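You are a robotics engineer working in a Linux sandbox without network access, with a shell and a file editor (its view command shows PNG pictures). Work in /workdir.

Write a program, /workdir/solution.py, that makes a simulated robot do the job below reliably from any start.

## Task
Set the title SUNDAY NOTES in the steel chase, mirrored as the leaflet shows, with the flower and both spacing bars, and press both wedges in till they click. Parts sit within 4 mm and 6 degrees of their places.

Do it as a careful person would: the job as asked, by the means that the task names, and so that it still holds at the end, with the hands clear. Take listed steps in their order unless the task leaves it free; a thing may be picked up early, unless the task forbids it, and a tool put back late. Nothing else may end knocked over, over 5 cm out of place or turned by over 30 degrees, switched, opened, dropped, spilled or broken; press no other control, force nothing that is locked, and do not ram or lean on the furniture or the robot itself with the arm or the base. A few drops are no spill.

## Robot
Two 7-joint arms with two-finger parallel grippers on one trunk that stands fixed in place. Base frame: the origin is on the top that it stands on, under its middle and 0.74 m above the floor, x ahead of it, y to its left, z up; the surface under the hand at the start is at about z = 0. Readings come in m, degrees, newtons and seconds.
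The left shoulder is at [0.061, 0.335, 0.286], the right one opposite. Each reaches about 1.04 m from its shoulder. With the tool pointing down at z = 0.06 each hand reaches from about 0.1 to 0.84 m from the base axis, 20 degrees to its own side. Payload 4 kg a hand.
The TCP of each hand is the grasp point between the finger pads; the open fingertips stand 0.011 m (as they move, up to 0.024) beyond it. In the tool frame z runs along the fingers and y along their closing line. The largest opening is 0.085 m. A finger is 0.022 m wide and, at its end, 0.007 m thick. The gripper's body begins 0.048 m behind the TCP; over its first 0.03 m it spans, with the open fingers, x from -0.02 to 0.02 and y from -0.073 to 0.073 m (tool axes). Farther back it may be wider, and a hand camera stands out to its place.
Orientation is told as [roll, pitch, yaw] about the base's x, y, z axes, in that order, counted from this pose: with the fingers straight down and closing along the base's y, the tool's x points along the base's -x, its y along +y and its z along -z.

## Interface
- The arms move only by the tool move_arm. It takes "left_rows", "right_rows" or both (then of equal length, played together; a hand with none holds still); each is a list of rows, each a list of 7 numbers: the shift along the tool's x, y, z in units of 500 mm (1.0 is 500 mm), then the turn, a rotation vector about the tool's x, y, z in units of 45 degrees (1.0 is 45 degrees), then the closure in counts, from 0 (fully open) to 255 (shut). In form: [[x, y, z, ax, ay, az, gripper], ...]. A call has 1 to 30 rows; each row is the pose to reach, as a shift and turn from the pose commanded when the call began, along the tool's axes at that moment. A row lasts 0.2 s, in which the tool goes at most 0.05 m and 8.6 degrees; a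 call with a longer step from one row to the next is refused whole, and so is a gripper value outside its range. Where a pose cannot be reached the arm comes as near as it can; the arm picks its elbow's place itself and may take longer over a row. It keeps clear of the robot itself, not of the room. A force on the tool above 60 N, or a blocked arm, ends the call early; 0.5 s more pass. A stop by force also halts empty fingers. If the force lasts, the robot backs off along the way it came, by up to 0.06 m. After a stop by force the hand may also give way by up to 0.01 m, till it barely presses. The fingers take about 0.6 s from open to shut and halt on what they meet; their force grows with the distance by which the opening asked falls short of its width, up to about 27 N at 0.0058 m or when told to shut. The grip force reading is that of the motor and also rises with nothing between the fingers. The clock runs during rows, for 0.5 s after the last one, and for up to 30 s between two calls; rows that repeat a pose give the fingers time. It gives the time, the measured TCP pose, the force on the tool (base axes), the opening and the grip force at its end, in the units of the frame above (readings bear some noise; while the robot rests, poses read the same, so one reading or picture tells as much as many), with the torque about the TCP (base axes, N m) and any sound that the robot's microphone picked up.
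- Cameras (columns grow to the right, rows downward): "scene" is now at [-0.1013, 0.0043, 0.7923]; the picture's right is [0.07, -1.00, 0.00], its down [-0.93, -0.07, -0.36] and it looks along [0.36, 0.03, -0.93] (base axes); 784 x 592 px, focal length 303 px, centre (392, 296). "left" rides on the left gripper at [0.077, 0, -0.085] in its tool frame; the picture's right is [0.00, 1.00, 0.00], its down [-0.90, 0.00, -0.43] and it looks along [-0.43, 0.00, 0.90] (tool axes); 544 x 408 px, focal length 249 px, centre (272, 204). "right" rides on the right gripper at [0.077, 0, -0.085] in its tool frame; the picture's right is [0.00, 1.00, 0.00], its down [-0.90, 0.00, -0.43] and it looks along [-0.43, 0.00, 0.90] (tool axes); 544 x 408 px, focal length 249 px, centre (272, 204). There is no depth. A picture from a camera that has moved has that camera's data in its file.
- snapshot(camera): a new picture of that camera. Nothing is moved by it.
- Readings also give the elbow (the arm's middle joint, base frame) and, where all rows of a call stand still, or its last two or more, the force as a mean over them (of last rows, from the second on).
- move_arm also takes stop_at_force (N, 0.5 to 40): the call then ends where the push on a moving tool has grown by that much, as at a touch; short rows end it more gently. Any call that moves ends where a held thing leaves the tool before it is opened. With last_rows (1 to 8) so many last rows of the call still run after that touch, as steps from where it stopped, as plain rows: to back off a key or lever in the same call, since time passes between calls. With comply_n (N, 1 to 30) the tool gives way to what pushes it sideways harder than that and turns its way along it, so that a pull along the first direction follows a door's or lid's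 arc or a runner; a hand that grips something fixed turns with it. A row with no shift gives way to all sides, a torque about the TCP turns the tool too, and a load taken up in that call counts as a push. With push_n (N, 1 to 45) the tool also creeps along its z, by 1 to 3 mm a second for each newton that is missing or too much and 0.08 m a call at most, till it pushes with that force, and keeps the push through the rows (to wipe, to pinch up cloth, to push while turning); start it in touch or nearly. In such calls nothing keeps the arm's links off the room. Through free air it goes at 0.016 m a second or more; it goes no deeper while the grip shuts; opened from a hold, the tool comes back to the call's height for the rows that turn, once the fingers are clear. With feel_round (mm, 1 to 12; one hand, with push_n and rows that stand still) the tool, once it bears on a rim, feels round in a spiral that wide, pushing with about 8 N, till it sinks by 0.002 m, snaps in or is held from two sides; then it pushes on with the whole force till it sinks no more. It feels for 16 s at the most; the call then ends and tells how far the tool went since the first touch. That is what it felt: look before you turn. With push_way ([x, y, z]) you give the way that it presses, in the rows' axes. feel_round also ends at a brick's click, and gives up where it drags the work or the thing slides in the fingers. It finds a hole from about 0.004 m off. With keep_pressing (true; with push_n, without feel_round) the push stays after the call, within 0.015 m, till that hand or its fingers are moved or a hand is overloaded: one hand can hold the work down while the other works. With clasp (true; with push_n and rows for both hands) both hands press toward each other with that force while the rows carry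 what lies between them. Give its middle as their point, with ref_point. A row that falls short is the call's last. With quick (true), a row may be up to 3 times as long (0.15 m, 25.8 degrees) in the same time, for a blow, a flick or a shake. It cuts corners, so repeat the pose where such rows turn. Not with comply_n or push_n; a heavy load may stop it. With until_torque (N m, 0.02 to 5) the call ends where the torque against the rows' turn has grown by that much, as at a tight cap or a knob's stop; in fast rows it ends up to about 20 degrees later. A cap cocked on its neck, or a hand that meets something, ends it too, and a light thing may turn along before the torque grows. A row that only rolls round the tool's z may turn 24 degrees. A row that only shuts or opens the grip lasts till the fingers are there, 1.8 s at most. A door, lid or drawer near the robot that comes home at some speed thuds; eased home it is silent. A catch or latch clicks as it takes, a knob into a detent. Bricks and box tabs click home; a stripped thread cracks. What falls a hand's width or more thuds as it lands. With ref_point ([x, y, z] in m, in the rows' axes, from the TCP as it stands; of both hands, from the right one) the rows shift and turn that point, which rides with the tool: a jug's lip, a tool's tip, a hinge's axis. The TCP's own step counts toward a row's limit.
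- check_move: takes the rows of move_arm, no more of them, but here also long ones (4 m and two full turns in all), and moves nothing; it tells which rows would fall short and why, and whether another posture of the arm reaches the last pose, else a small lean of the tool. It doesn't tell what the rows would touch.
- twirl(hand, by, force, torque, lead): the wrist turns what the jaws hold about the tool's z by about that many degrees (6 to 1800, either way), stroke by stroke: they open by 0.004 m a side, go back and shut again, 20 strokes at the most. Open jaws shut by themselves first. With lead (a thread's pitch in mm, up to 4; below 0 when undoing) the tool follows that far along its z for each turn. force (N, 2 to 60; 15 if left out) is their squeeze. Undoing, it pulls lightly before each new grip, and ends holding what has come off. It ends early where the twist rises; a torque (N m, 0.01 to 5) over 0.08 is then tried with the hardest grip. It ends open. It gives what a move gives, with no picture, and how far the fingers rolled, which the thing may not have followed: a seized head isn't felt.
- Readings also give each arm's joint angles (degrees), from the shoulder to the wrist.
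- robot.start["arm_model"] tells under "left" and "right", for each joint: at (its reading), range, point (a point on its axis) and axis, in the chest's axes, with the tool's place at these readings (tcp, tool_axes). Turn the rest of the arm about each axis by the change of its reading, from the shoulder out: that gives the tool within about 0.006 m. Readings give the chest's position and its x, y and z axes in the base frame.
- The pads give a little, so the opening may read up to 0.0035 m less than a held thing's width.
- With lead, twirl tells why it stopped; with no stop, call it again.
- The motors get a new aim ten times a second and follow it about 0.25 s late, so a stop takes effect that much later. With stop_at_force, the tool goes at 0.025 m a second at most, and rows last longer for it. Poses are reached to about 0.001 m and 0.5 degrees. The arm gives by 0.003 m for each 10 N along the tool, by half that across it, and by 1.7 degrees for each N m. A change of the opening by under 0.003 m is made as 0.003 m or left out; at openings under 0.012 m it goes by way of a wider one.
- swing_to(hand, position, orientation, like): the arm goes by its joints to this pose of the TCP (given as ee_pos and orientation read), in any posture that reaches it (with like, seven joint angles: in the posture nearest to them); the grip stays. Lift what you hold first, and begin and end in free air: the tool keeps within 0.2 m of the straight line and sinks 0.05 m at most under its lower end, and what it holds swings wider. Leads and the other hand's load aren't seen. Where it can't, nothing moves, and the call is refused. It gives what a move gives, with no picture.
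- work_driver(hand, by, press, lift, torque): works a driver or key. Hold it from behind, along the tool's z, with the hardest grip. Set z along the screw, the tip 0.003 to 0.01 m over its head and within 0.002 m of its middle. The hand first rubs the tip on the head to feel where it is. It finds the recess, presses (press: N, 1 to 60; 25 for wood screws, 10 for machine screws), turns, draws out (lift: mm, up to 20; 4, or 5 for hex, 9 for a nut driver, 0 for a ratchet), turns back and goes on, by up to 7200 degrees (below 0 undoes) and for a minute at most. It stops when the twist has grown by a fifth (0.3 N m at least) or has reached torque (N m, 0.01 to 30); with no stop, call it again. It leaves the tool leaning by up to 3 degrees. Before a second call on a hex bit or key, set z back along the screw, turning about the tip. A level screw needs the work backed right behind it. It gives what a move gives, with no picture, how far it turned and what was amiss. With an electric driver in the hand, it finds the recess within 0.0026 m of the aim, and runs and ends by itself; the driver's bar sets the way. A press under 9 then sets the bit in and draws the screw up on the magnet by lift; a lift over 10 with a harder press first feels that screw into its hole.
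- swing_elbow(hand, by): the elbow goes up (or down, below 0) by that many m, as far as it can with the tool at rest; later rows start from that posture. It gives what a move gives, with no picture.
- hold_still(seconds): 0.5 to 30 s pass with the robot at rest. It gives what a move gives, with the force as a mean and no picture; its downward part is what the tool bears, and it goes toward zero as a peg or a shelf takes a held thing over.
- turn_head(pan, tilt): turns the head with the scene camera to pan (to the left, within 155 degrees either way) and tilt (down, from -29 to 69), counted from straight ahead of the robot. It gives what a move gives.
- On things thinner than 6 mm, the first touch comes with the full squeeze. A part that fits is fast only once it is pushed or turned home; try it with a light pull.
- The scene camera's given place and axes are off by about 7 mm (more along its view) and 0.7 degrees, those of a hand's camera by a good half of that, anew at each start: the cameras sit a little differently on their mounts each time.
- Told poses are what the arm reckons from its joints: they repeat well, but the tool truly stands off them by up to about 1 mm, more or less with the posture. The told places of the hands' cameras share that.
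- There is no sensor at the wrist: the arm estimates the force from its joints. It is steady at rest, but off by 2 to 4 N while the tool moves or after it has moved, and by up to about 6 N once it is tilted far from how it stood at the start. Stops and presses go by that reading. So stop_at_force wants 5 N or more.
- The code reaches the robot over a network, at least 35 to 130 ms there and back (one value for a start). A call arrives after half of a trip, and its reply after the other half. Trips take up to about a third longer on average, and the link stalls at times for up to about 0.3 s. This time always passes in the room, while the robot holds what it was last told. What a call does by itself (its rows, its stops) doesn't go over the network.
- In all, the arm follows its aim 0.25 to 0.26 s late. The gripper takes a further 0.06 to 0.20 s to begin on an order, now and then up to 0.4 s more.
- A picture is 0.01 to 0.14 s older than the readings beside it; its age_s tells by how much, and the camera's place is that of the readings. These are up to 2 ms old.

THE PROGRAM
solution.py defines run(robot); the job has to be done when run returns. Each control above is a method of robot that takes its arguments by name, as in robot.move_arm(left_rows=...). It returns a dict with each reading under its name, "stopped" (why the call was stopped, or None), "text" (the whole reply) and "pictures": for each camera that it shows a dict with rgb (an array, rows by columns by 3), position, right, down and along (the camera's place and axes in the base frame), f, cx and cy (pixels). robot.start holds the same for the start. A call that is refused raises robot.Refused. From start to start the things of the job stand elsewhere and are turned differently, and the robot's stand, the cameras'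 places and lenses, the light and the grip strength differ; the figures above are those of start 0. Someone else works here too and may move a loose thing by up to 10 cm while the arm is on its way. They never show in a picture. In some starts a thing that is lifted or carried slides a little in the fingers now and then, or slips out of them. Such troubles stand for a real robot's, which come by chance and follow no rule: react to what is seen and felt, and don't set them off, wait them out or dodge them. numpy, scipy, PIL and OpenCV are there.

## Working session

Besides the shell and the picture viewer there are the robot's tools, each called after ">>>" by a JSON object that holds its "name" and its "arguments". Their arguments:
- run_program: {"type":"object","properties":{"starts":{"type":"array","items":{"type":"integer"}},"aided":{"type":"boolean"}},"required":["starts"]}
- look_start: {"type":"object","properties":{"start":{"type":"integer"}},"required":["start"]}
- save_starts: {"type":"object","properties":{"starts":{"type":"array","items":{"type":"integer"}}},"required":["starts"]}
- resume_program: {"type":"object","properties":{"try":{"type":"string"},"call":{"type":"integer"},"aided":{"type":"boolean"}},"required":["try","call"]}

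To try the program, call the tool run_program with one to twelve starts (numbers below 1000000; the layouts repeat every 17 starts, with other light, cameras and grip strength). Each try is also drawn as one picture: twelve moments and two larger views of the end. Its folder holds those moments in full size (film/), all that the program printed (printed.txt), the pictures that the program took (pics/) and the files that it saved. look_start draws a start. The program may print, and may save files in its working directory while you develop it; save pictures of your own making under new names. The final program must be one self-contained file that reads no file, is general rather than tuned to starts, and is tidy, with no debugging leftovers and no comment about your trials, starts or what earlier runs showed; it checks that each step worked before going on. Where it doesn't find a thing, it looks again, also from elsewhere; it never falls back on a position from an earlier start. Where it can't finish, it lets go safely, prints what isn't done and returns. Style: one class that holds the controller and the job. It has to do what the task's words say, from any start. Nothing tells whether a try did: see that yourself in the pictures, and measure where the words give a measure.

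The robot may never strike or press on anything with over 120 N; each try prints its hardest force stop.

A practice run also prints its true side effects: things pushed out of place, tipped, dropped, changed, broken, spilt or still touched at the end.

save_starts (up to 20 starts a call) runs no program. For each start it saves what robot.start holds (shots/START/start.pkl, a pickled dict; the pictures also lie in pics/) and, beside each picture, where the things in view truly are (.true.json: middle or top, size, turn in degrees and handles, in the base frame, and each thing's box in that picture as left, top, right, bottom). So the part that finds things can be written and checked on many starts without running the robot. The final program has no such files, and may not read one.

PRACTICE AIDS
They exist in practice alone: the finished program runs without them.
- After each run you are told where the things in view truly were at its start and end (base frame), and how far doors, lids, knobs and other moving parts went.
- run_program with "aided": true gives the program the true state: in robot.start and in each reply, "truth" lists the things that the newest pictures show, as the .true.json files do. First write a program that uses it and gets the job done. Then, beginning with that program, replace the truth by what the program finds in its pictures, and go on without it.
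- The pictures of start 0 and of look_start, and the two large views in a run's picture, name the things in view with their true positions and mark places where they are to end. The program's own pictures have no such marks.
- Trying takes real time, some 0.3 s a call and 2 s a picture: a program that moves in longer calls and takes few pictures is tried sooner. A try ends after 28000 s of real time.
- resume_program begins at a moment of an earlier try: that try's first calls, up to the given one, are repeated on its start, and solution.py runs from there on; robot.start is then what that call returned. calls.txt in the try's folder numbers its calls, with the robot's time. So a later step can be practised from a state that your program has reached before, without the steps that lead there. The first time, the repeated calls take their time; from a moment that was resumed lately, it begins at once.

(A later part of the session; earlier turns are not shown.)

View /workdir/dev/m1.png

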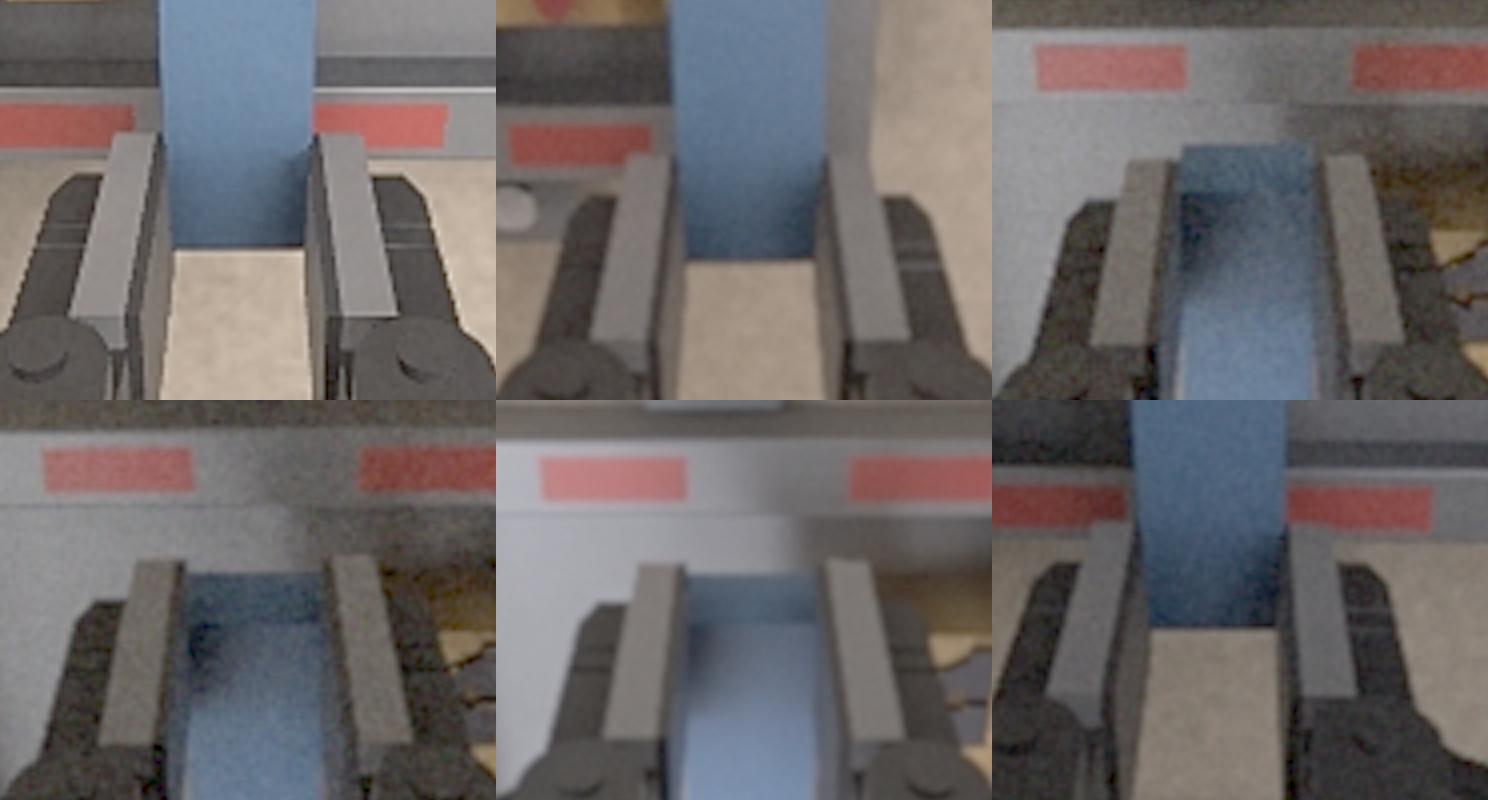

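```bash
cd /workdir; wc -l src/*; ls dev; cat src/a_head.py src/b_geom.py src/c_plan.py
```

```text
    64 src/a_head.py
    31 src/a_headglyphs.py
   211 src/b_geom.py
   142 src/c_plan.py
   196 src/d_vision.py
   292 src/d_vparts.py
   281 src/e_class.py
   171 src/f_see.py
   207 src/g_hands.py
   284 src/h_job.py
     4 src/z_run.py
  1883 total
base.py
build.py
chasefit.pkl
collect.py
cr.py
drops.py
ed.py
fitchase.py
fitgrip.py
glyphimg.pkl
glyphs.py
glyphs2.py
grip.pkl
kin0.py
kin1.py
lib.py
logs.py
m1.png
m2.png
m3.png
mock.py
mock2.py
mockall.sh
mont.py
pl.py
rel.py
replay.py
scenes0.png
scenes1.png
scenes2.png
st.py
story.sh
sum.sh
t1.py
t10.py
t11.py
t12.py
t13.py
t14.py
t15.py
t16.py
t17.py
t18.py
t19.py
t2.py
t20.py
t21.py
t22.py
t3.py
t4.py
t5.py
t6.py
t7.py
t8.py
t9.py
top.py
trace.py
v2.py
v3.py
view.py
"""Sets SUNDAY NOTES in the chase, step by step as the leaflet shows, and locks it with both wedges.

Lengths are in metres, angles in degrees, poses are 4 x 4 matrices in the base frame. The chase's own frame lies on
the table under its middle: x points away from the red marks, y towards the leaflet. A part that sits in its place has
the same axes as the chase.
"""
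from functools import cache, partial
from itertools import chain, islice, product
from types import SimpleNamespace as Record

import cv2
import numpy as np
from numpy.linalg import inv, norm
from scipy.ndimage import map_coordinates
from scipy.spatial.transform import Rotation

HANDS = ('left', 'right')

# The robot.
UPPER_ARM, FOREARM, WRIST_LENGTH, FINGER_LINK, FULL_OPENING = 0.4208, 0.3143, 0.3095, 0.0572, 0.0853
FINGER_WIDTH = 0.022
LIMIT_MARGIN = (8, 4, 8, 6, 8, 3, 9)
FINGERS_DOWN = np.diag([-1.0, 1.0, -1.0, 1.0])
CAMERA_MOUNT = np.array([[0, -0.90279, -0.43009, 0.077], [1, 0, 0, 0], [0, -0.43009, 0.90279, -0.085], [0, 0, 0, 1]])
# Edges of one half of the open gripper that its camera sees (tool frame).
GRIPPER_EDGES = 1e-3 * np.array([
    [(10.79, 42.61, 7.94), (10.79, 48.49, 8.05)], [(-6.43, 42.5, 10), (6.73, 42.5, 10.04)],
    [(-10.03, 42.5, -19.43), (-9.97, 42.5, 6.2)], [(7.89, 55.67, -10.02), (7.98, 55.69, -22.21)],
    [(11.29, 8.19, -49.4), (11.35, 14.27, -49.43)], [(10.89, 0.62, -51.12), (10.91, 6.58, -49.53)],
    [(14.13, 26, -53.46), (13.63, 31.92, -46.5)], [(8.08, 61.25, -32.36), (8.07, 65.98, -34.09)],
    [(12.05, 74.48, -39.44), (13.47, 72.44, -45.9)]])

# The chase, and the table that it is screwed to (chase frame).
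POCKET, OUTSIDE, RIM, FLOOR = (0.0771, 0.05075), (0.0907, 0.0644), 0.016, 0.004
RED_MARKS = (((-0.0883, 0.0225), (-0.0801, 0.0467)), ((-0.0883, -0.0279), (-0.0801, -0.0037)))
TABLE = ((-0.72, -0.37), (0.73, 0.475))
LEAFLET_WIDTH, LEAFLET_LENGTH, LEAFLET_LEAN = 0.422, 0.308, 27

# Colours: mixes of the logarithms of red, green and blue, each relative to the table's colour.
TONES = {'light': (0.3, 0.5, 0.2), 'dark': (-0.3, -0.5, -0.2), 'red': (1, -1, 0), 'wood': (1, 0, -1),
         'blue': (-1, 0, 1), 'paper': (-1.5, 0.5, 2)}

# The parts; '*' is the flower.
ROWS = ('SUNDAY', 'NOTES*')
NAMES = {'*': 'flower', 'bar': 'spacing bar'}
REVERSIBLE = ('S', 'O', '*', 'bar', 'wedge', 'block')
WIDTHS = {'S': 19, 'U': 23, 'N': 25, 'D': 22, 'A': 23, 'Y': 23, 'O': 23, 'T': 22, 'E': 20, '*': 26}
HALF_SIZES = {kind: 0.0005 * np.array(size) for kind, size in
              [*((kind, (width, 32, 23)) for kind, width in WIDTHS.items()),
               ('block', (22.5, 32, 23)), ('bar', (153, 18, 14)), ('wedge', (18, 30, 34)), ('chase', (220, 170, 16))]}
RELIEF, CHAMFER = 0.0022, (0.003, 0.003, 0.008)

RESTING_SIDES = {'block': (('y', 90), ('x', 90), ('x', 180)), 'bar': (('x', 0), ('x', 90)),
                 'wedge': (('y', 90), ('x', 90), ('x', 0), ('x', 180))}

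# Parts are sought on a chart of the table; they are told apart from so many pixels a metre on.
CHART_CELL, CHART_HEIGHT, LEAST_SCALE, CLOSE_LOOK = 0.002, 0.018, 700, 1050
LEAST_AREA, FLOWER_AREA = {'block': 2.5e-4, 'wedge': 4e-4, 'bar': 5e-4}, 5.2e-4

BOARD, LOWEST_TIPS, BAR_GRIP = 0.005, 0.0062, 0.007
CARRY_HEIGHT, TIPPING = 0.046, 48
VIAS = ((0, 0, 0), (0, -0.13, 0), (-0.16, -0.04, 0), (0.18, -0.04, 0), (0.11, -0.12, 0), (-0.14, 0.05, 0))
MOST_STEPS, MOST_MISHAPS = 90, 16
PARKED = np.array([0, 5, 0, 62, 0, 110, 0])


# ---------------------------------------------------------------- geometry

def frame(rot=np.eye(3), at=(0.0, 0.0, 0.0)):
    """Poses as 4 x 4 matrices; both arguments may be stacks."""
    pose = np.zeros(np.broadcast_shapes(np.shape(rot)[:-2], np.shape(at)[:-1]) + (4, 4))
    pose[..., :3, :3], pose[..., :3, 3], pose[..., 3, 3] = rot, at, 1.0
    return pose


def shift(x=0.0, y=0.0, z=0.0):
    return frame(at=(x, y, z))


def nudge(step):
    """The pose given by a shift and a rotation vector."""
    rot = Rotation.from_rotvec(step[..., 3:].reshape(-1, 3)).as_matrix()
    return frame(rot.reshape(step.shape[:-1] + (3, 3)), step[..., :3])


def turn(axis, degrees):
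    return nudge(np.multiply.outer(np.radians(degrees), np.eye(6)[3 + 'xyz'.index(axis)]))


def offset(start, end):
    """Shift and rotation vector from one pose to another, in the axes of the first."""
    step = inv(start) @ end
    vector = Rotation.from_matrix(step[..., :3, :3].reshape(-1, 3, 3)).as_rotvec()
    return np.concatenate([step[..., :3, 3], vector.reshape(step.shape[:-2] + (3,))], -1)


def apart(first, second):
    """Distance (m) and angle (degrees) between two poses."""
    step = offset(first, second)
    return norm(step[..., :3], axis=-1), np.degrees(norm(step[..., 3:], axis=-1))


def near(first, second, distance, angle):
    return bool(np.all(np.less(apart(first, second), (distance, angle))))


def yaw_of(pose):
    return np.degrees(np.arctan2(pose[1, 0], pose[0, 0]))


def mapped(pose, points):
    return np.asarray(points) @ np.swapaxes(pose[..., :3, :3], -1, -2) + pose[..., None, :3, 3]


def unit(vectors):
    return vectors / np.maximum(norm(vectors, axis=-1, keepdims=True), 1e-12)


def grid(*axes):
    return np.stack(np.meshgrid(*axes, indexing='ij'), -1).reshape(-1, len(axes))


def between(start, end, count):
    """`count` even steps from one pose to another (stacks of poses give stacks of steps)."""
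    shares = np.arange(1, count + 1)[:, None] / count
    return start[..., None, :, :] @ nudge(offset(start, end)[..., None, :] * shares)


def rod(start, end, radius):
    """A rod as a rounded box: (pose, half sizes, rounding)."""
    start, end = np.asarray(start), np.asarray(end)
    rot = Rotation.align_vectors([end - start], [(0, 0, 1)])[0].as_matrix()
    return frame(rot, (start + end) / 2), (0.0, 0.0, norm(end - start) / 2), radius


def gap(centres, radii, boxes):
    """Least distance between each set of spheres and a list of rounded boxes."""
    least = np.full(centres.shape[:-1], np.inf)
    for pose, half, rounding in boxes:
        beyond = np.abs((centres - pose[:3, 3]) @ pose[:3, :3]) - half
        distance = norm(np.maximum(beyond, 0), axis=-1) + np.minimum(beyond.max(-1), 0)
        least = np.minimum(least, distance - rounding)
    return (least - radii).min(-1)


# ---------------------------------------------------------------- arm and gripper

def arm_model(start, hand):
    told = start['arm_model'][hand]
    chest = frame(Rotation.from_matrix(np.transpose(start['chest axes'])).as_matrix(), start['chest position'])
    axes = unit(np.array(told['axis'])) @ chest[:3, :3].T
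    tool = frame(Rotation.from_matrix(np.transpose(told['tool_axes'])).as_matrix(), told['tcp'])
    limits = np.array(told['range']) + np.outer(LIMIT_MARGIN, (1, -1))
    return Record(at=np.array(told['at']), points=mapped(chest, told['point']), axes=axes, tool=chest @ tool,
                  cross=np.cross(np.eye(3), axes[:, None]), limits=limits, side=1 if hand == 'right' else -1)


def forward(arm, joints):
    """Tool poses and the joints' points and axes for (stacks of) joint angles."""
    angle = np.radians(joints - arm.at)[..., None, None]
    spin = np.eye(3) + np.sin(angle) * arm.cross + (1 - np.cos(angle)) * (arm.cross @ arm.cross)
    links = frame(spin, arm.points - (spin @ arm.points[..., None])[..., 0])
    for joint in range(1, 7):
        links[..., joint, :, :] = links[..., joint - 1, :, :] @ links[..., joint, :, :]
    points = (links[..., :3, :3] @ arm.points[..., None])[..., 0] + links[..., :3, 3]
    return links[..., 6, :, :] @ arm.tool, points, (links[..., :3, :3] @ arm.axes[..., None])[..., 0]


def track(arm, joints, paths):
    """Joint angles along tool paths, moving the joints least as the robot does, and which paths succeed."""
    joints = np.broadcast_to(joints, (len(paths), 7))
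    low, high = np.minimum(arm.limits[:, 0], joints - 1), np.maximum(arm.limits[:, 1], joints + 1)
    course, fine = [], np.ones(len(paths), bool)
    for goal in np.swapaxes(paths, 0, 1):
        for _ in range(3):
            tool, points, axes = forward(arm, joints)
            swing = np.cross(tool[:, :3, :3], goal[:, :3, :3], axis=1).sum(2) / 2
            error = np.concatenate([goal[:, :3, 3] - tool[:, :3, 3], swing], 1)
            jacobian = np.concatenate([np.cross(axes, tool[:, None, :3, 3] - points), axes], 2)
            damped = np.swapaxes(jacobian, 1, 2) @ jacobian + 1e-5 * np.eye(6)
            step = np.degrees(jacobian @ np.linalg.solve(damped, error[..., None]))[..., 0]
            joints = joints + step / np.maximum(1, np.abs(step).max(1, keepdims=True) / 20)
        fine &= (norm(error, axis=1) < 0.003) & ((joints > low) & (joints < high)).all(1)
        course.append(joints)
    return np.stack(course, 1), fine


def zyz(rot):
    """Both sets of z-y-z Euler angles (degrees) of a stack of rotations, along a new last but one axis."""
    angles = np.degrees(np.stack([np.arctan2(rot[..., 1, 2], rot[..., 0, 2]),
                                  np.arccos(np.clip(rot[..., 2, 2], -1, 1)),
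                                  np.arctan2(rot[..., 2, 1], -rot[..., 2, 0])], -1))
    return np.stack([angles, (angles * (1, -1, 1) + (360, 180, 360)) % 360 - 180], -2)


def postures(arm, goal):
    """Approximate joint angles for a tool pose, for several places of the elbow."""
    shoulder = arm.points[1]
    span = goal[:3, 3] - WRIST_LENGTH * goal[:3, 2] - shoulder
    length = norm(span)
    if not abs(UPPER_ARM - FOREARM) < length < UPPER_ARM + FOREARM:
        return np.zeros((0, 7))
    along = span / length
    sideways = unit(np.cross(along, (0, 0, 1)))
    ahead = (UPPER_ARM ** 2 - FOREARM ** 2 + length ** 2) / (2 * length)
    swivel = np.radians(np.arange(-60, 61, 15))[:, None]
    outward = np.cos(swivel) * np.cross(sideways, along) + np.sin(swivel) * sideways
    elbow = ahead * along + np.sqrt(UPPER_ARM ** 2 - ahead ** 2) * outward
    upper, lower = unit(elbow), unit(span - elbow)
    hinge = unit(np.cross(upper, lower))
    first = zyz(np.stack([np.cross(hinge, upper), hinge, upper], -1))
    last = zyz(np.stack([np.cross(hinge, lower), hinge, lower], -2) @ goal[:3, :3] * (-1, -1, 1))
    bend = np.degrees(np.arccos(upper[0] @ lower[0]))
    joints = np.array([[*a, bend, *b] for i in range(len(swivel)) for a in first[i] for b in last[i]])
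    joints[:, ::2] *= arm.side * np.array([1, -1, -1, -1])
    inside = ((joints > arm.limits[:, 0] + 2) & (joints < arm.limits[:, 1] - 2)).all(1)
    return joints[inside & (np.abs(joints[:, 2]) < 120)]


def arm_spheres(arm, joints):
    """Centres and radii of spheres that cover the outer upper arm and the forearm."""
    points = forward(arm, joints)[1][..., (1, 3, 5), :]
    weights = [(1 - t, t, 0) for t in (0.5, 0.67, 0.83)] + [(0, 1 - t, t) for t in np.linspace(0, 1, 6)]
    return np.array(weights) @ points, np.array([0.052] * 3 + [0.062] + [0.052] * 5)


def tip_reach(opening):
    """How far the fingertips stand beyond the TCP; they travel on an arc."""
    return 0.0241 - FINGER_LINK + np.sqrt(FINGER_LINK ** 2 - ((opening - 0.012) / 2) ** 2)


def shape_of(opening, load=None):
    """Spheres (tool frame) that cover fingers, gripper, camera and wrist, and points on what the hand holds."""
    opening = load.width if load else max(opening, 0.012)
    tip, pad = tip_reach(opening), opening / 2
    half = [(x, pad + y, tip, 0) for x in (-0.011, 0, 0.011) for y in (0, 0.007)]
    half += [(x, pad + 0.0065, tip - z, 0.0065) for x in (-0.0055, 0.0055) for z in (0.012, 0.024, 0.036)]
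    half += [(0, pad + 0.018, tip - 0.052, 0.017), (0, 0.053, -0.058, 0.021), (0, 0.02, -0.066, 0.022),
             (-0.038, 0.014, -0.09, 0.018), (-0.038, 0.014, -0.115, 0.018), (0.058, 0.025, -0.155, 0.026),
             (0.08, 0.008, -0.097, 0.024)]
    spheres = half + [(x, -y, z, r) for x, y, z, r in half] + [(0.045, 0, -0.105, 0.022)]
    spheres += [(0, 0, -z, 0.043) for z in (0.1, 0.14, 0.18, 0.22)] + [(0, 0, -0.265, 0.05)]
    spheres += [(*point, 0) for point in corners_of(load.kind, load.pose)] if load else []
    return Record(centres=np.array(spheres)[:, :3], radii=np.array(spheres)[:, 3], loaded=bool(load))


def raised(tools, shape, height=CARRY_HEIGHT):
    """Tool poses, lifted if need be till hand and load are above a height."""
    lowest = (mapped(tools, shape.centres)[..., 2] - shape.radii).min(-1)
    return frame(at=np.multiply.outer(np.maximum(0, height - lowest), (0, 0, 1))) @ tools


def gripper_boxes(tool, opening):
    """What of the gripper may hide things from its camera."""
    tip, pad = tip_reach(max(opening, 0.012)), opening / 2
    boxes = [((0, 0, -0.065), (0.02, 0.075, 0.018))]
    for side in (-1, 1):
        boxes += [((0, side * (pad + 0.0075), tip - 0.019), (0.012, 0.0075, 0.02)),
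                  ((0, side * (pad / 2 + 0.034), (tip - 0.085) / 2), (0.02, 0.036 - pad / 3, (tip + 0.013) / 2))]
    return [(tool @ shift(*middle), half, 0) for middle, half in boxes]


def other(hand):
    return HANDS[hand == 'left']


def effort(first, second):
    """How long the way between postures is, with 1 for a quarter turn of the shoulder."""
    return norm((first - second) * (1, 1, 1, 1, 1, 1, 0.5), axis=-1) / 90


def strain(arm, joints):
    """How awkward postures are: near the joints' ends, or with the arm twisted."""
    room = np.minimum(joints - arm.limits[:, 0], arm.limits[:, 1] - joints).min(-1)
    return np.maximum(0, 1 - room / 20) + (joints[..., 2] / 90) ** 2 + (joints[..., 4] / 120) ** 2


# ---------------------------------------------------------------- places and grasps

def slots():
    """Kind and pose (chase frame) of every part, in the leaflet's order."""
    places, wedges = [], []
    for letters, y in zip(ROWS, (POCKET[1] - 0.016, POCKET[1] - 0.066)):
        x = POCKET[0]
        for kind in letters:
            places.append((kind, shift(x - HALF_SIZES[kind][0], y, FLOOR + HALF_SIZES[kind][2])))
            x -= 2 * HALF_SIZES[kind][0]
        places.append(('bar', shift(0, y - 0.025, FLOOR + HALF_SIZES['bar'][2])))
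        wedges.append(('wedge', shift((x - POCKET[0]) / 2, y, FLOOR + HALF_SIZES['wedge'][2])))
    return places + wedges


SLOTS = slots()
HOVER = shift(z=-0.045)
STANDOFFS = [shift(x, y, -0.085) for x, y in ((-0.015, 0.04), (-0.015, -0.04), (0.02, 0.04), (0.02, -0.04), (0, 0))]
QUARTER_TURNS = frame(np.round(Rotation.create_group('O').as_matrix()))


def corners_of(kind, pose):
    return mapped(pose, grid(np.linspace(-1, 1, 7), (-1, 1), (-1, 1)) * HALF_SIZES[kind])


def grounded(kind, pose, table=0.0):
    """The pose, lifted if it would put a corner of the part into the table."""
    return shift(z=max(0, table - corners_of(kind, pose)[:, 2].min())) @ pose


def distance_to(part, new):
    """How far the middle of a new part lies outside a known one."""
    return gap(new.pose[None, :3, 3], 0, [(part.pose, HALF_SIZES[part.kind], 0)])


def loose(kind, pose):
    """A part that is thought to lie at a pose, but has not been seen well there."""
    return Record(kind=kind, pose=pose, sure=False, quality=0, looks=0, fails=0)


def boxes_of(parts):
    return [(part.pose, HALF_SIZES[part.kind], 0) for part in parts]


def twins(kind, pose):
    """The poses in which a part looks the same."""
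    return [pose, pose @ turn('z', 180)] if kind in REVERSIBLE else [pose]


def face_up(part):
    return part.pose[2, 2] > 0.7


def grasps_on(kind, box, leans, low, limit=0.011, cost=0.0):
    """Grasps that close along the y axis of a frame in a part, with the fingers leaning to point along its x axis.

    The fingers' lowest corner is `low` above the part's bottom, and their tips no farther than `limit` along x.
    """
    half = np.abs(box[:3, :3].T) @ HALF_SIZES[kind]
    for lean in leans:
        dip = FINGER_WIDTH / 2 * np.sin(np.radians(lean))
        tips = box @ shift(min(dip, limit), 0, low - half[2] + abs(dip)) @ turn('y', -lean)
        for spin in (0, 180):
            pose = tips @ turn('z', spin) @ FINGERS_DOWN @ shift(z=-tip_reach(2 * half[1]))
            yield Record(pose=pose, width=2 * half[1], box=box, cost=cost + abs(lean) / 40)


def setting_grasps(kind, slot):
    """Grasps with which the fingers stay clear of the rim and of the neighbours when a part goes into its slot."""
    grasps = []
    for lean in (0, 10, -10, 20, -20):
        if kind == 'bar':
            grasps += grasps_on(kind, np.eye(4), [lean], BAR_GRIP, 0.00022 * min(lean, 5) - 0.0735, abs(lean) / 40)
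        else:
            low = 0.019 if kind == 'wedge' else 0.013 if slot[1, 3] > 0 else 0.0148
            grasps += grasps_on(kind, np.eye(4), [lean], low, HALF_SIZES[kind][0] - FINGER_WIDTH / 2 - 0.001)
    return grasps


def moving_grasps(kind, pose):
    """Grasps for taking a part from where it lies to somewhere better, askew ones included."""
    grasps = []
    for box in QUARTER_TURNS[np.argsort(-(pose @ QUARTER_TURNS)[:, 2, 2])[:4]]:
        half = np.abs(box[:3, :3].T) @ HALF_SIZES[kind]
        if half[1] < 0.03:
            deep = max(LOWEST_TIPS, 2 * half[2] - 0.016)
            grasps += grasps_on(kind, box, (0, 15, 30, 45, 60), deep)
            grasps += grasps_on(kind, box, (0, 15), 2 * half[2] - 0.007, cost=0.6)
            for skew in (12, -12, 24, -24):
                for grasp in grasps_on(kind, box, (45, 60), deep, cost=1 + abs(skew) / 12):
                    grasp.pose = box @ turn('z', skew) @ inv(box) @ grasp.pose
                    grasps.append(grasp)
    return grasps


def rolling_grasps(kind, pose):
    """Grasps with which a part can be rolled by a quarter turn, towards standing face up."""
    grasps = []
    for box in QUARTER_TURNS[np.argsort(-(pose @ QUARTER_TURNS)[:, 2, 2])[:4]]:
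        half = np.abs(box[:3, :3].T) @ HALF_SIZES[kind]
        if half[1] < 0.03 and (box[2, 0] < -0.5 or (box[2, 2] < -0.5 and abs(box[1, 1]) > 0.5)):
            for lean in (35, 55):
                limit = half[0] - LOWEST_TIPS - FINGER_WIDTH / 2 * np.cos(np.radians(lean))
                grasps += grasps_on(kind, box, [lean], LOWEST_TIPS, limit)
    return grasps


def tipping_grasps(pose):
    """Grasps on a bar that lies on its side, each with the tool's pose that leans it over one of its lower edges."""
    for box in QUARTER_TURNS[np.argsort(-(pose @ QUARTER_TURNS)[:, 2, 2])[:4]]:
        for grasp in grasps_on('bar', box, [0], 0.0125) if abs(box[0, 0]) > 0.5 else ():
            edge = box @ shift(0, *HALF_SIZES['bar'][:0:-1] * (1, -1))
            grasp.tipped = edge @ turn('x', -TIPPING) @ inv(edge) @ grasp.pose
            yield grasp


def squared(part_in_tool):
    """How a part lies in the hand once the fingers have centred it and turned it parallel to themselves."""
    across = part_in_tool[:3, np.abs(part_in_tool[1, :3]).argmax()]
    rot = Rotation.align_vectors([(0, np.sign(across[1]), 0)], [across])[0].as_matrix()
    return frame(rot @ part_in_tool[:3, :3], part_in_tool[:3, 3] * (1, 0, 1))


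def slanted(x, y, left, right):
    """A bar's pose in its slot's frame, from its shift and the heights of its ends in millimetres."""
    slope = np.degrees(np.arcsin((left - right) / (2000 * HALF_SIZES['bar'][0])))
    return shift(*0.001 * np.array([x, y, (left + right) / 2])) @ turn('y', slope)


def way_in(kind):
    """A part's way into its slot (slot frame).

    A block goes down at some distance, against the far side, and then up to its neighbour without pressing on it,
    since a row with an open side buckles.
    """
    if kind == 'bar':
        return np.array([slanted(-4, -4, 36, 36), slanted(0.8, 0, 6.5, 0)])
    if kind == 'wedge':
        return frame(at=0.001 * np.array([(-0.2, 0, 30), (-0.2, 0, 24), (-0.2, 0, 1)]))
    return frame(at=0.001 * np.array([(-5, -4, 33), (-5, -4, 20), (-5, -4, 1), (-5, 1.2, 1), (-0.5, 0.3, 0.8)]))
```

```bash
cd /workdir; cat src/d_vision.py
```

```text
# ---------------------------------------------------------------- pictures

def make_view(picture):
    rot = Rotation.from_matrix(np.transpose([picture['right'], picture['down'], picture['along']])).as_matrix()
    logs = np.log(cv2.GaussianBlur(picture['rgb'].astype(np.float32), (0, 0), 0.7) + 5)
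    return Record(pose=frame(rot, picture['position']), f=picture['f'], logs=logs, cover=[], tones={},
                  centre=np.array([picture['cx'], picture['cy']]) - 0.5, size=np.array(logs.shape[1::-1]))


def tone(view, name):
    if name not in view.tones:
        view.tones[name] = view.logs @ np.float32(TONES[name])
    return view.tones[name]


def project(view, points):
    local = (points - view.pose[:3, 3]) @ view.pose[:3, :3]
    return local[..., :2] / np.maximum(local[..., 2:], 1e-3) * view.f + view.centre


def ground(view, pixels, height):
    """Where the rays through some pixels come down to a given height."""
    flat = (np.asarray(pixels) - view.centre) / view.f
    rays = flat @ view.pose[:3, :2].T + view.pose[:3, 2]
    return view.pose[:3, 3] + rays * (height - view.pose[2, 3]) / np.minimum(rays[..., 2:], -1e-3)


def sample(image, pixels):
    return map_coordinates(image, [pixels[..., 1], pixels[..., 0]], order=1, mode='nearest')


def visible(view, points, boxes=()):
    """Which points lie in the picture, hidden neither by the robot nor by one of the boxes."""
    pixels, eye = project(view, points), view.pose[:3, 3]
    seen = ((pixels > 2) & (pixels < view.size - 3)).all(-1)
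    for pose, half, rounding in [*view.cover, *boxes]:
        start, ray = (eye - pose[:3, 3]) @ pose[:3, :3], (points - eye) @ pose[:3, :3] + 1e-12
        middle, width = -start / ray, np.add(half, rounding) / np.abs(ray)
        enter, leave = (middle - width).max(-1), (middle + width).min(-1)
        seen &= (enter > leave) | (enter > 0.995) | (leave < 0)
    return seen


def table_colour(view, points, boxes=()):
    """The commonest colour at some points of the table."""
    pixels = np.round(project(view, points[visible(view, points, boxes)])).astype(int)
    logs = view.logs[pixels[:, 1], pixels[:, 0]]
    hues = logs - logs.mean(1, keepdims=True)
    alike = norm(hues[:, None] - hues[::max(1, len(hues) // 100)], axis=2) < 0.05
    return np.median(logs[alike[:, alike.sum(0).argmax()]], 0)


def rectangle(low, high, height=0.0):
    return np.array([(low[0], low[1], height), (high[0], low[1], height),
                     (high[0], high[1], height), (low[0], high[1], height)])


def along(segments, spacing, margin=0.1):
    """Points and directions along line segments."""
    points, ways = [], []
    for start, end in segments:
        count = max(1, int(round(norm(end - start) / spacing)))
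        points.append(start + np.outer(margin + (1 - 2 * margin) * (np.arange(count) + 0.5) / count, end - start))
        ways.append(np.tile(unit(end - start), (count, 1)))
    return np.concatenate(points), np.concatenate(ways)


def around(corners, spacing):
    return along(zip(corners, np.roll(corners, -1, 0)), spacing)


def silhouette(view, pose, corners):
    """The corners of a convex body that bound it in a view, counter-clockwise as seen."""
    pixels = project(view, mapped(pose, corners)).astype(np.float32)
    return corners[cv2.convexHull(pixels, clockwise=True, returnPoints=False)[:, 0]]


def find_edges(view, pose, name, points, ways, reach):
    """For model points, the nearby picture edges where a tone is higher on the left: pixels, normals, strengths."""
    pixels = project(view, mapped(pose, points))
    tangents = unit(project(view, mapped(pose, points + 1e-4 * ways)) - pixels)
    normals = tangents[:, ::-1] * (1, -1)
    steps = np.arange(-reach - 1.5, reach + 1.51, 0.5)
    lines = pixels[:, None] + normals[:, None] * steps[:, None]
    strip = np.float32(lines[:, :, None] + tangents[:, None, None] * [[-1], [0], [1]]).reshape(len(lines), -1, 2)
    logs = cv2.remap(view.logs, strip, None, cv2.INTER_LINEAR, borderMode=cv2.BORDER_REPLICATE)
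    logs = logs.reshape(len(lines), -1, 3, 3).mean(2)
    profile, rows = logs @ TONES[name], np.arange(len(lines))[:, None]
    slope = profile[:, 2:] - profile[:, :-2]
    rough = (slope * (1 - 0.3 * (steps[1:-1] / reach) ** 2))[:, 2:-2].argmax(1)[:, None] + 2
    colours = np.exp(logs)
    change = colours[:, 2:] - colours[:, :-2]
    steepness = (change * change[rows, rough]).sum(-1)
    best = rough - 2 + steepness[rows, np.clip(rough + np.arange(-2, 3), 1, slope.shape[1] - 2)].argmax(1)[:, None]
    before, peak, after = steepness[rows, np.clip(best + np.arange(-1, 2), 0, slope.shape[1] - 1)].T
    fine = np.clip(0.25 * (before - after) / np.minimum(before - 2 * peak + after, -1e-9), -0.5, 0.5)
    return pixels + normals * (steps[best[:, 0] + 1] + fine)[:, None], normals, slope[rows, rough][:, 0]


def fit_edges(views, model, pose, sigma, reaches, boxes=(), prior=None, pivot=np.eye(4)):
    """Moves a model till its edges lie on those in the pictures.

    model(view, pose) lists (tone, points, directions); sigma tells how far the pose may stray from the prior, along
    and about the axes of a pivot in the model. Returns the pose and the share of the points in sight that fit.
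    """
    prior = pose if prior is None else prior
    for reach in reaches:
        sets, total = [], 0
        for view in views:
            for name, points, ways in model(view, pose):
                seen = visible(view, mapped(pose, points), boxes)
                if not seen.any():
                    continue
                pixels, normals, strength = find_edges(view, pose, name, points[seen], ways[seen], reach)
                clear = strength > WEAKEST_EDGE
                sets.append((view, points[seen][clear], pixels[clear], normals[clear]))
                total += seen.sum()
        if total < 8:
            return pose, 0.0
        for _ in range(3):
            trials = np.concatenate([[pose], pose @ PROBES])
            misses = np.concatenate([((project(view, mapped(trials, points)) - pixels) * normals).sum(-1)
                                     for view, points, pixels, normals in sets], 1)
            strays = offset(prior @ pivot, trials @ pivot) / sigma
            weights = 1 / np.sqrt(1 + (misses[0] / max(0.5, reach / 4)) ** 2) / max(1.0, reach / 3)
            errors = np.concatenate([misses * weights, strays], 1)
            pose = pose @ nudge(-1e-5 * np.linalg.lstsq((errors[1:] - errors[0]).T, errors[0], rcond=None)[0])
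    return pose, (np.abs(misses[0]) < 1.0).sum() / total


PROBES = nudge(1e-5 * np.eye(6))
WEAKEST_EDGE = 0.025


def camera_mount(view):
    """A hand camera's true place on the tool, from how it sees the open gripper."""
    points, ways = along(np.concatenate([GRIPPER_EDGES[:, ::-1], GRIPPER_EDGES * (1, -1, 1)]), 0.001)
    view = Record(**{**vars(view), 'pose': CAMERA_MOUNT, 'cover': []})
    normals = unit(project(view, points + 1e-4 * ways) - project(view, points))[:, ::-1] * (3, -3)
    shifts = grid(*[np.arange(-0.0135, 0.014, 0.0015)] * 3)
    pixels = project(view, points[::2] + shifts[:, None])
    dark = cv2.GaussianBlur(tone(view, 'dark'), (0, 0), 1.3)
    contrast = np.clip(sample(dark, pixels + normals[::2]) - sample(dark, pixels - normals[::2]), -0.5, 0.7)
    pose, share = fit_edges([view], lambda *_: [('dark', points, ways)], shift(*shifts[contrast.mean(1).argmax()]),
                            np.array([0.005] * 3 + [0.006] * 3), (5, 3, 2, 2), prior=np.eye(4))
    return inv(pose) @ CAMERA_MOUNT, share


def chase_edges(view, pose):
    body = np.concatenate([rectangle(np.negative(OUTSIDE), OUTSIDE, height) for height in (0, RIM)])
    return [('blue', *around(silhouette(view, pose, body), 0.004)),
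            ('dark', *around(rectangle(np.negative(POCKET), POCKET, RIM), 0.004)),
            *[('red', *around(rectangle(*mark, RIM), 0.004)) for mark in RED_MARKS]]


def find_chase(view):
    """The chase in a wide view: a dark grey rectangle on the table's colour, with red marks at one end."""
    places = grid(np.arange(-0.1, 1.0, 0.004), np.arange(-0.8, 0.8, 0.004), [0.01]).reshape(-1, 400, 3)
    blue, light = (sample(tone(view, name), project(view, places)) for name in ('blue', 'light'))
    seen = visible(view, places)
    steel = np.float32(seen & (blue > 0.12) & (light < -0.2))
    table = np.float32(seen & (np.abs(blue) < 0.12) & (light > -0.5))
    patch = grid(*[np.arange(-32, 33) * 0.004] * 2, [0]).reshape(65, 65, 3)
    best = (0, None)
    for yaw in range(0, 180, 6):
        beyond = (np.abs(mapped(turn('z', -yaw), patch)[..., :2]) - OUTSIDE).max(-1)
        inner, outer = np.float32(beyond < 0), np.float32((beyond > 0.004) & (beyond < 0.02))
        score = cv2.filter2D(steel, -1, inner / inner.sum()) * cv2.filter2D(table, -1, outer / outer.sum())
        if score.max() > best[0]:
            best = score.max(), shift(*places.reshape(-1, 3)[score.argmax(), :2]) @ turn('z', yaw)
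    if best[0] < 0.3:
        return None
    sigma = np.array([0.01, 0.01, 0.002, 0.003, 0.003, 0.1])
    guesses = best[1] @ frame(at=grid(*[np.arange(-0.018, 0.02, 0.006)] * 2, [0]))
    pose, share = max((fit_edges([view], chase_edges, guess, sigma, (4, 2)) for guess in guesses), key=lambda fit: fit[1])
    marks = np.concatenate([around(rectangle(*mark, RIM), 0.004)[0] for mark in RED_MARKS])
    pose = max(pose, pose @ turn('z', 180),
               key=lambda twin: sample(tone(view, 'red'), project(view, mapped(twin, marks))).mean())
    pose, share = fit_edges([view], chase_edges, pose, sigma, (3, 2))
    return pose if share > 0.5 else None


def find_leaflet(view, chase):
    """The pose of the middle of the leaflet's lower edge; its y axis points behind the leaflet."""
    lean = turn('x', 90 - LEAFLET_LEAN)
    points, ways = around(mapped(lean, rectangle((-LEAFLET_WIDTH / 2, 0), (LEAFLET_WIDTH / 2, LEAFLET_LENGTH))), 0.02)
    inward = 0.008 * np.cross(lean[:3, 2], ways)
    guesses = grid(np.arange(-0.25, 0.25, 0.008), np.arange(0.1, 0.4, 0.008), [0], np.arange(-30, 31, 3))
    poses = chase @ frame(at=guesses[:, :3]) @ turn('z', guesses[:, 3])
    inside, outside = (sample(tone(view, 'paper'), project(view, mapped(poses, points + side * inward)))
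                       for side in (1, -1))
    score = np.clip(inside - outside, -0.2, 0.4).mean(1)
    return fit_edges([view], lambda *_: [('paper', points, ways)], poses[score.argmax()],
                     np.array([0.02, 0.02, 0.002, 0.01, 0.01, 0.1]), (4, 3, 2))
```

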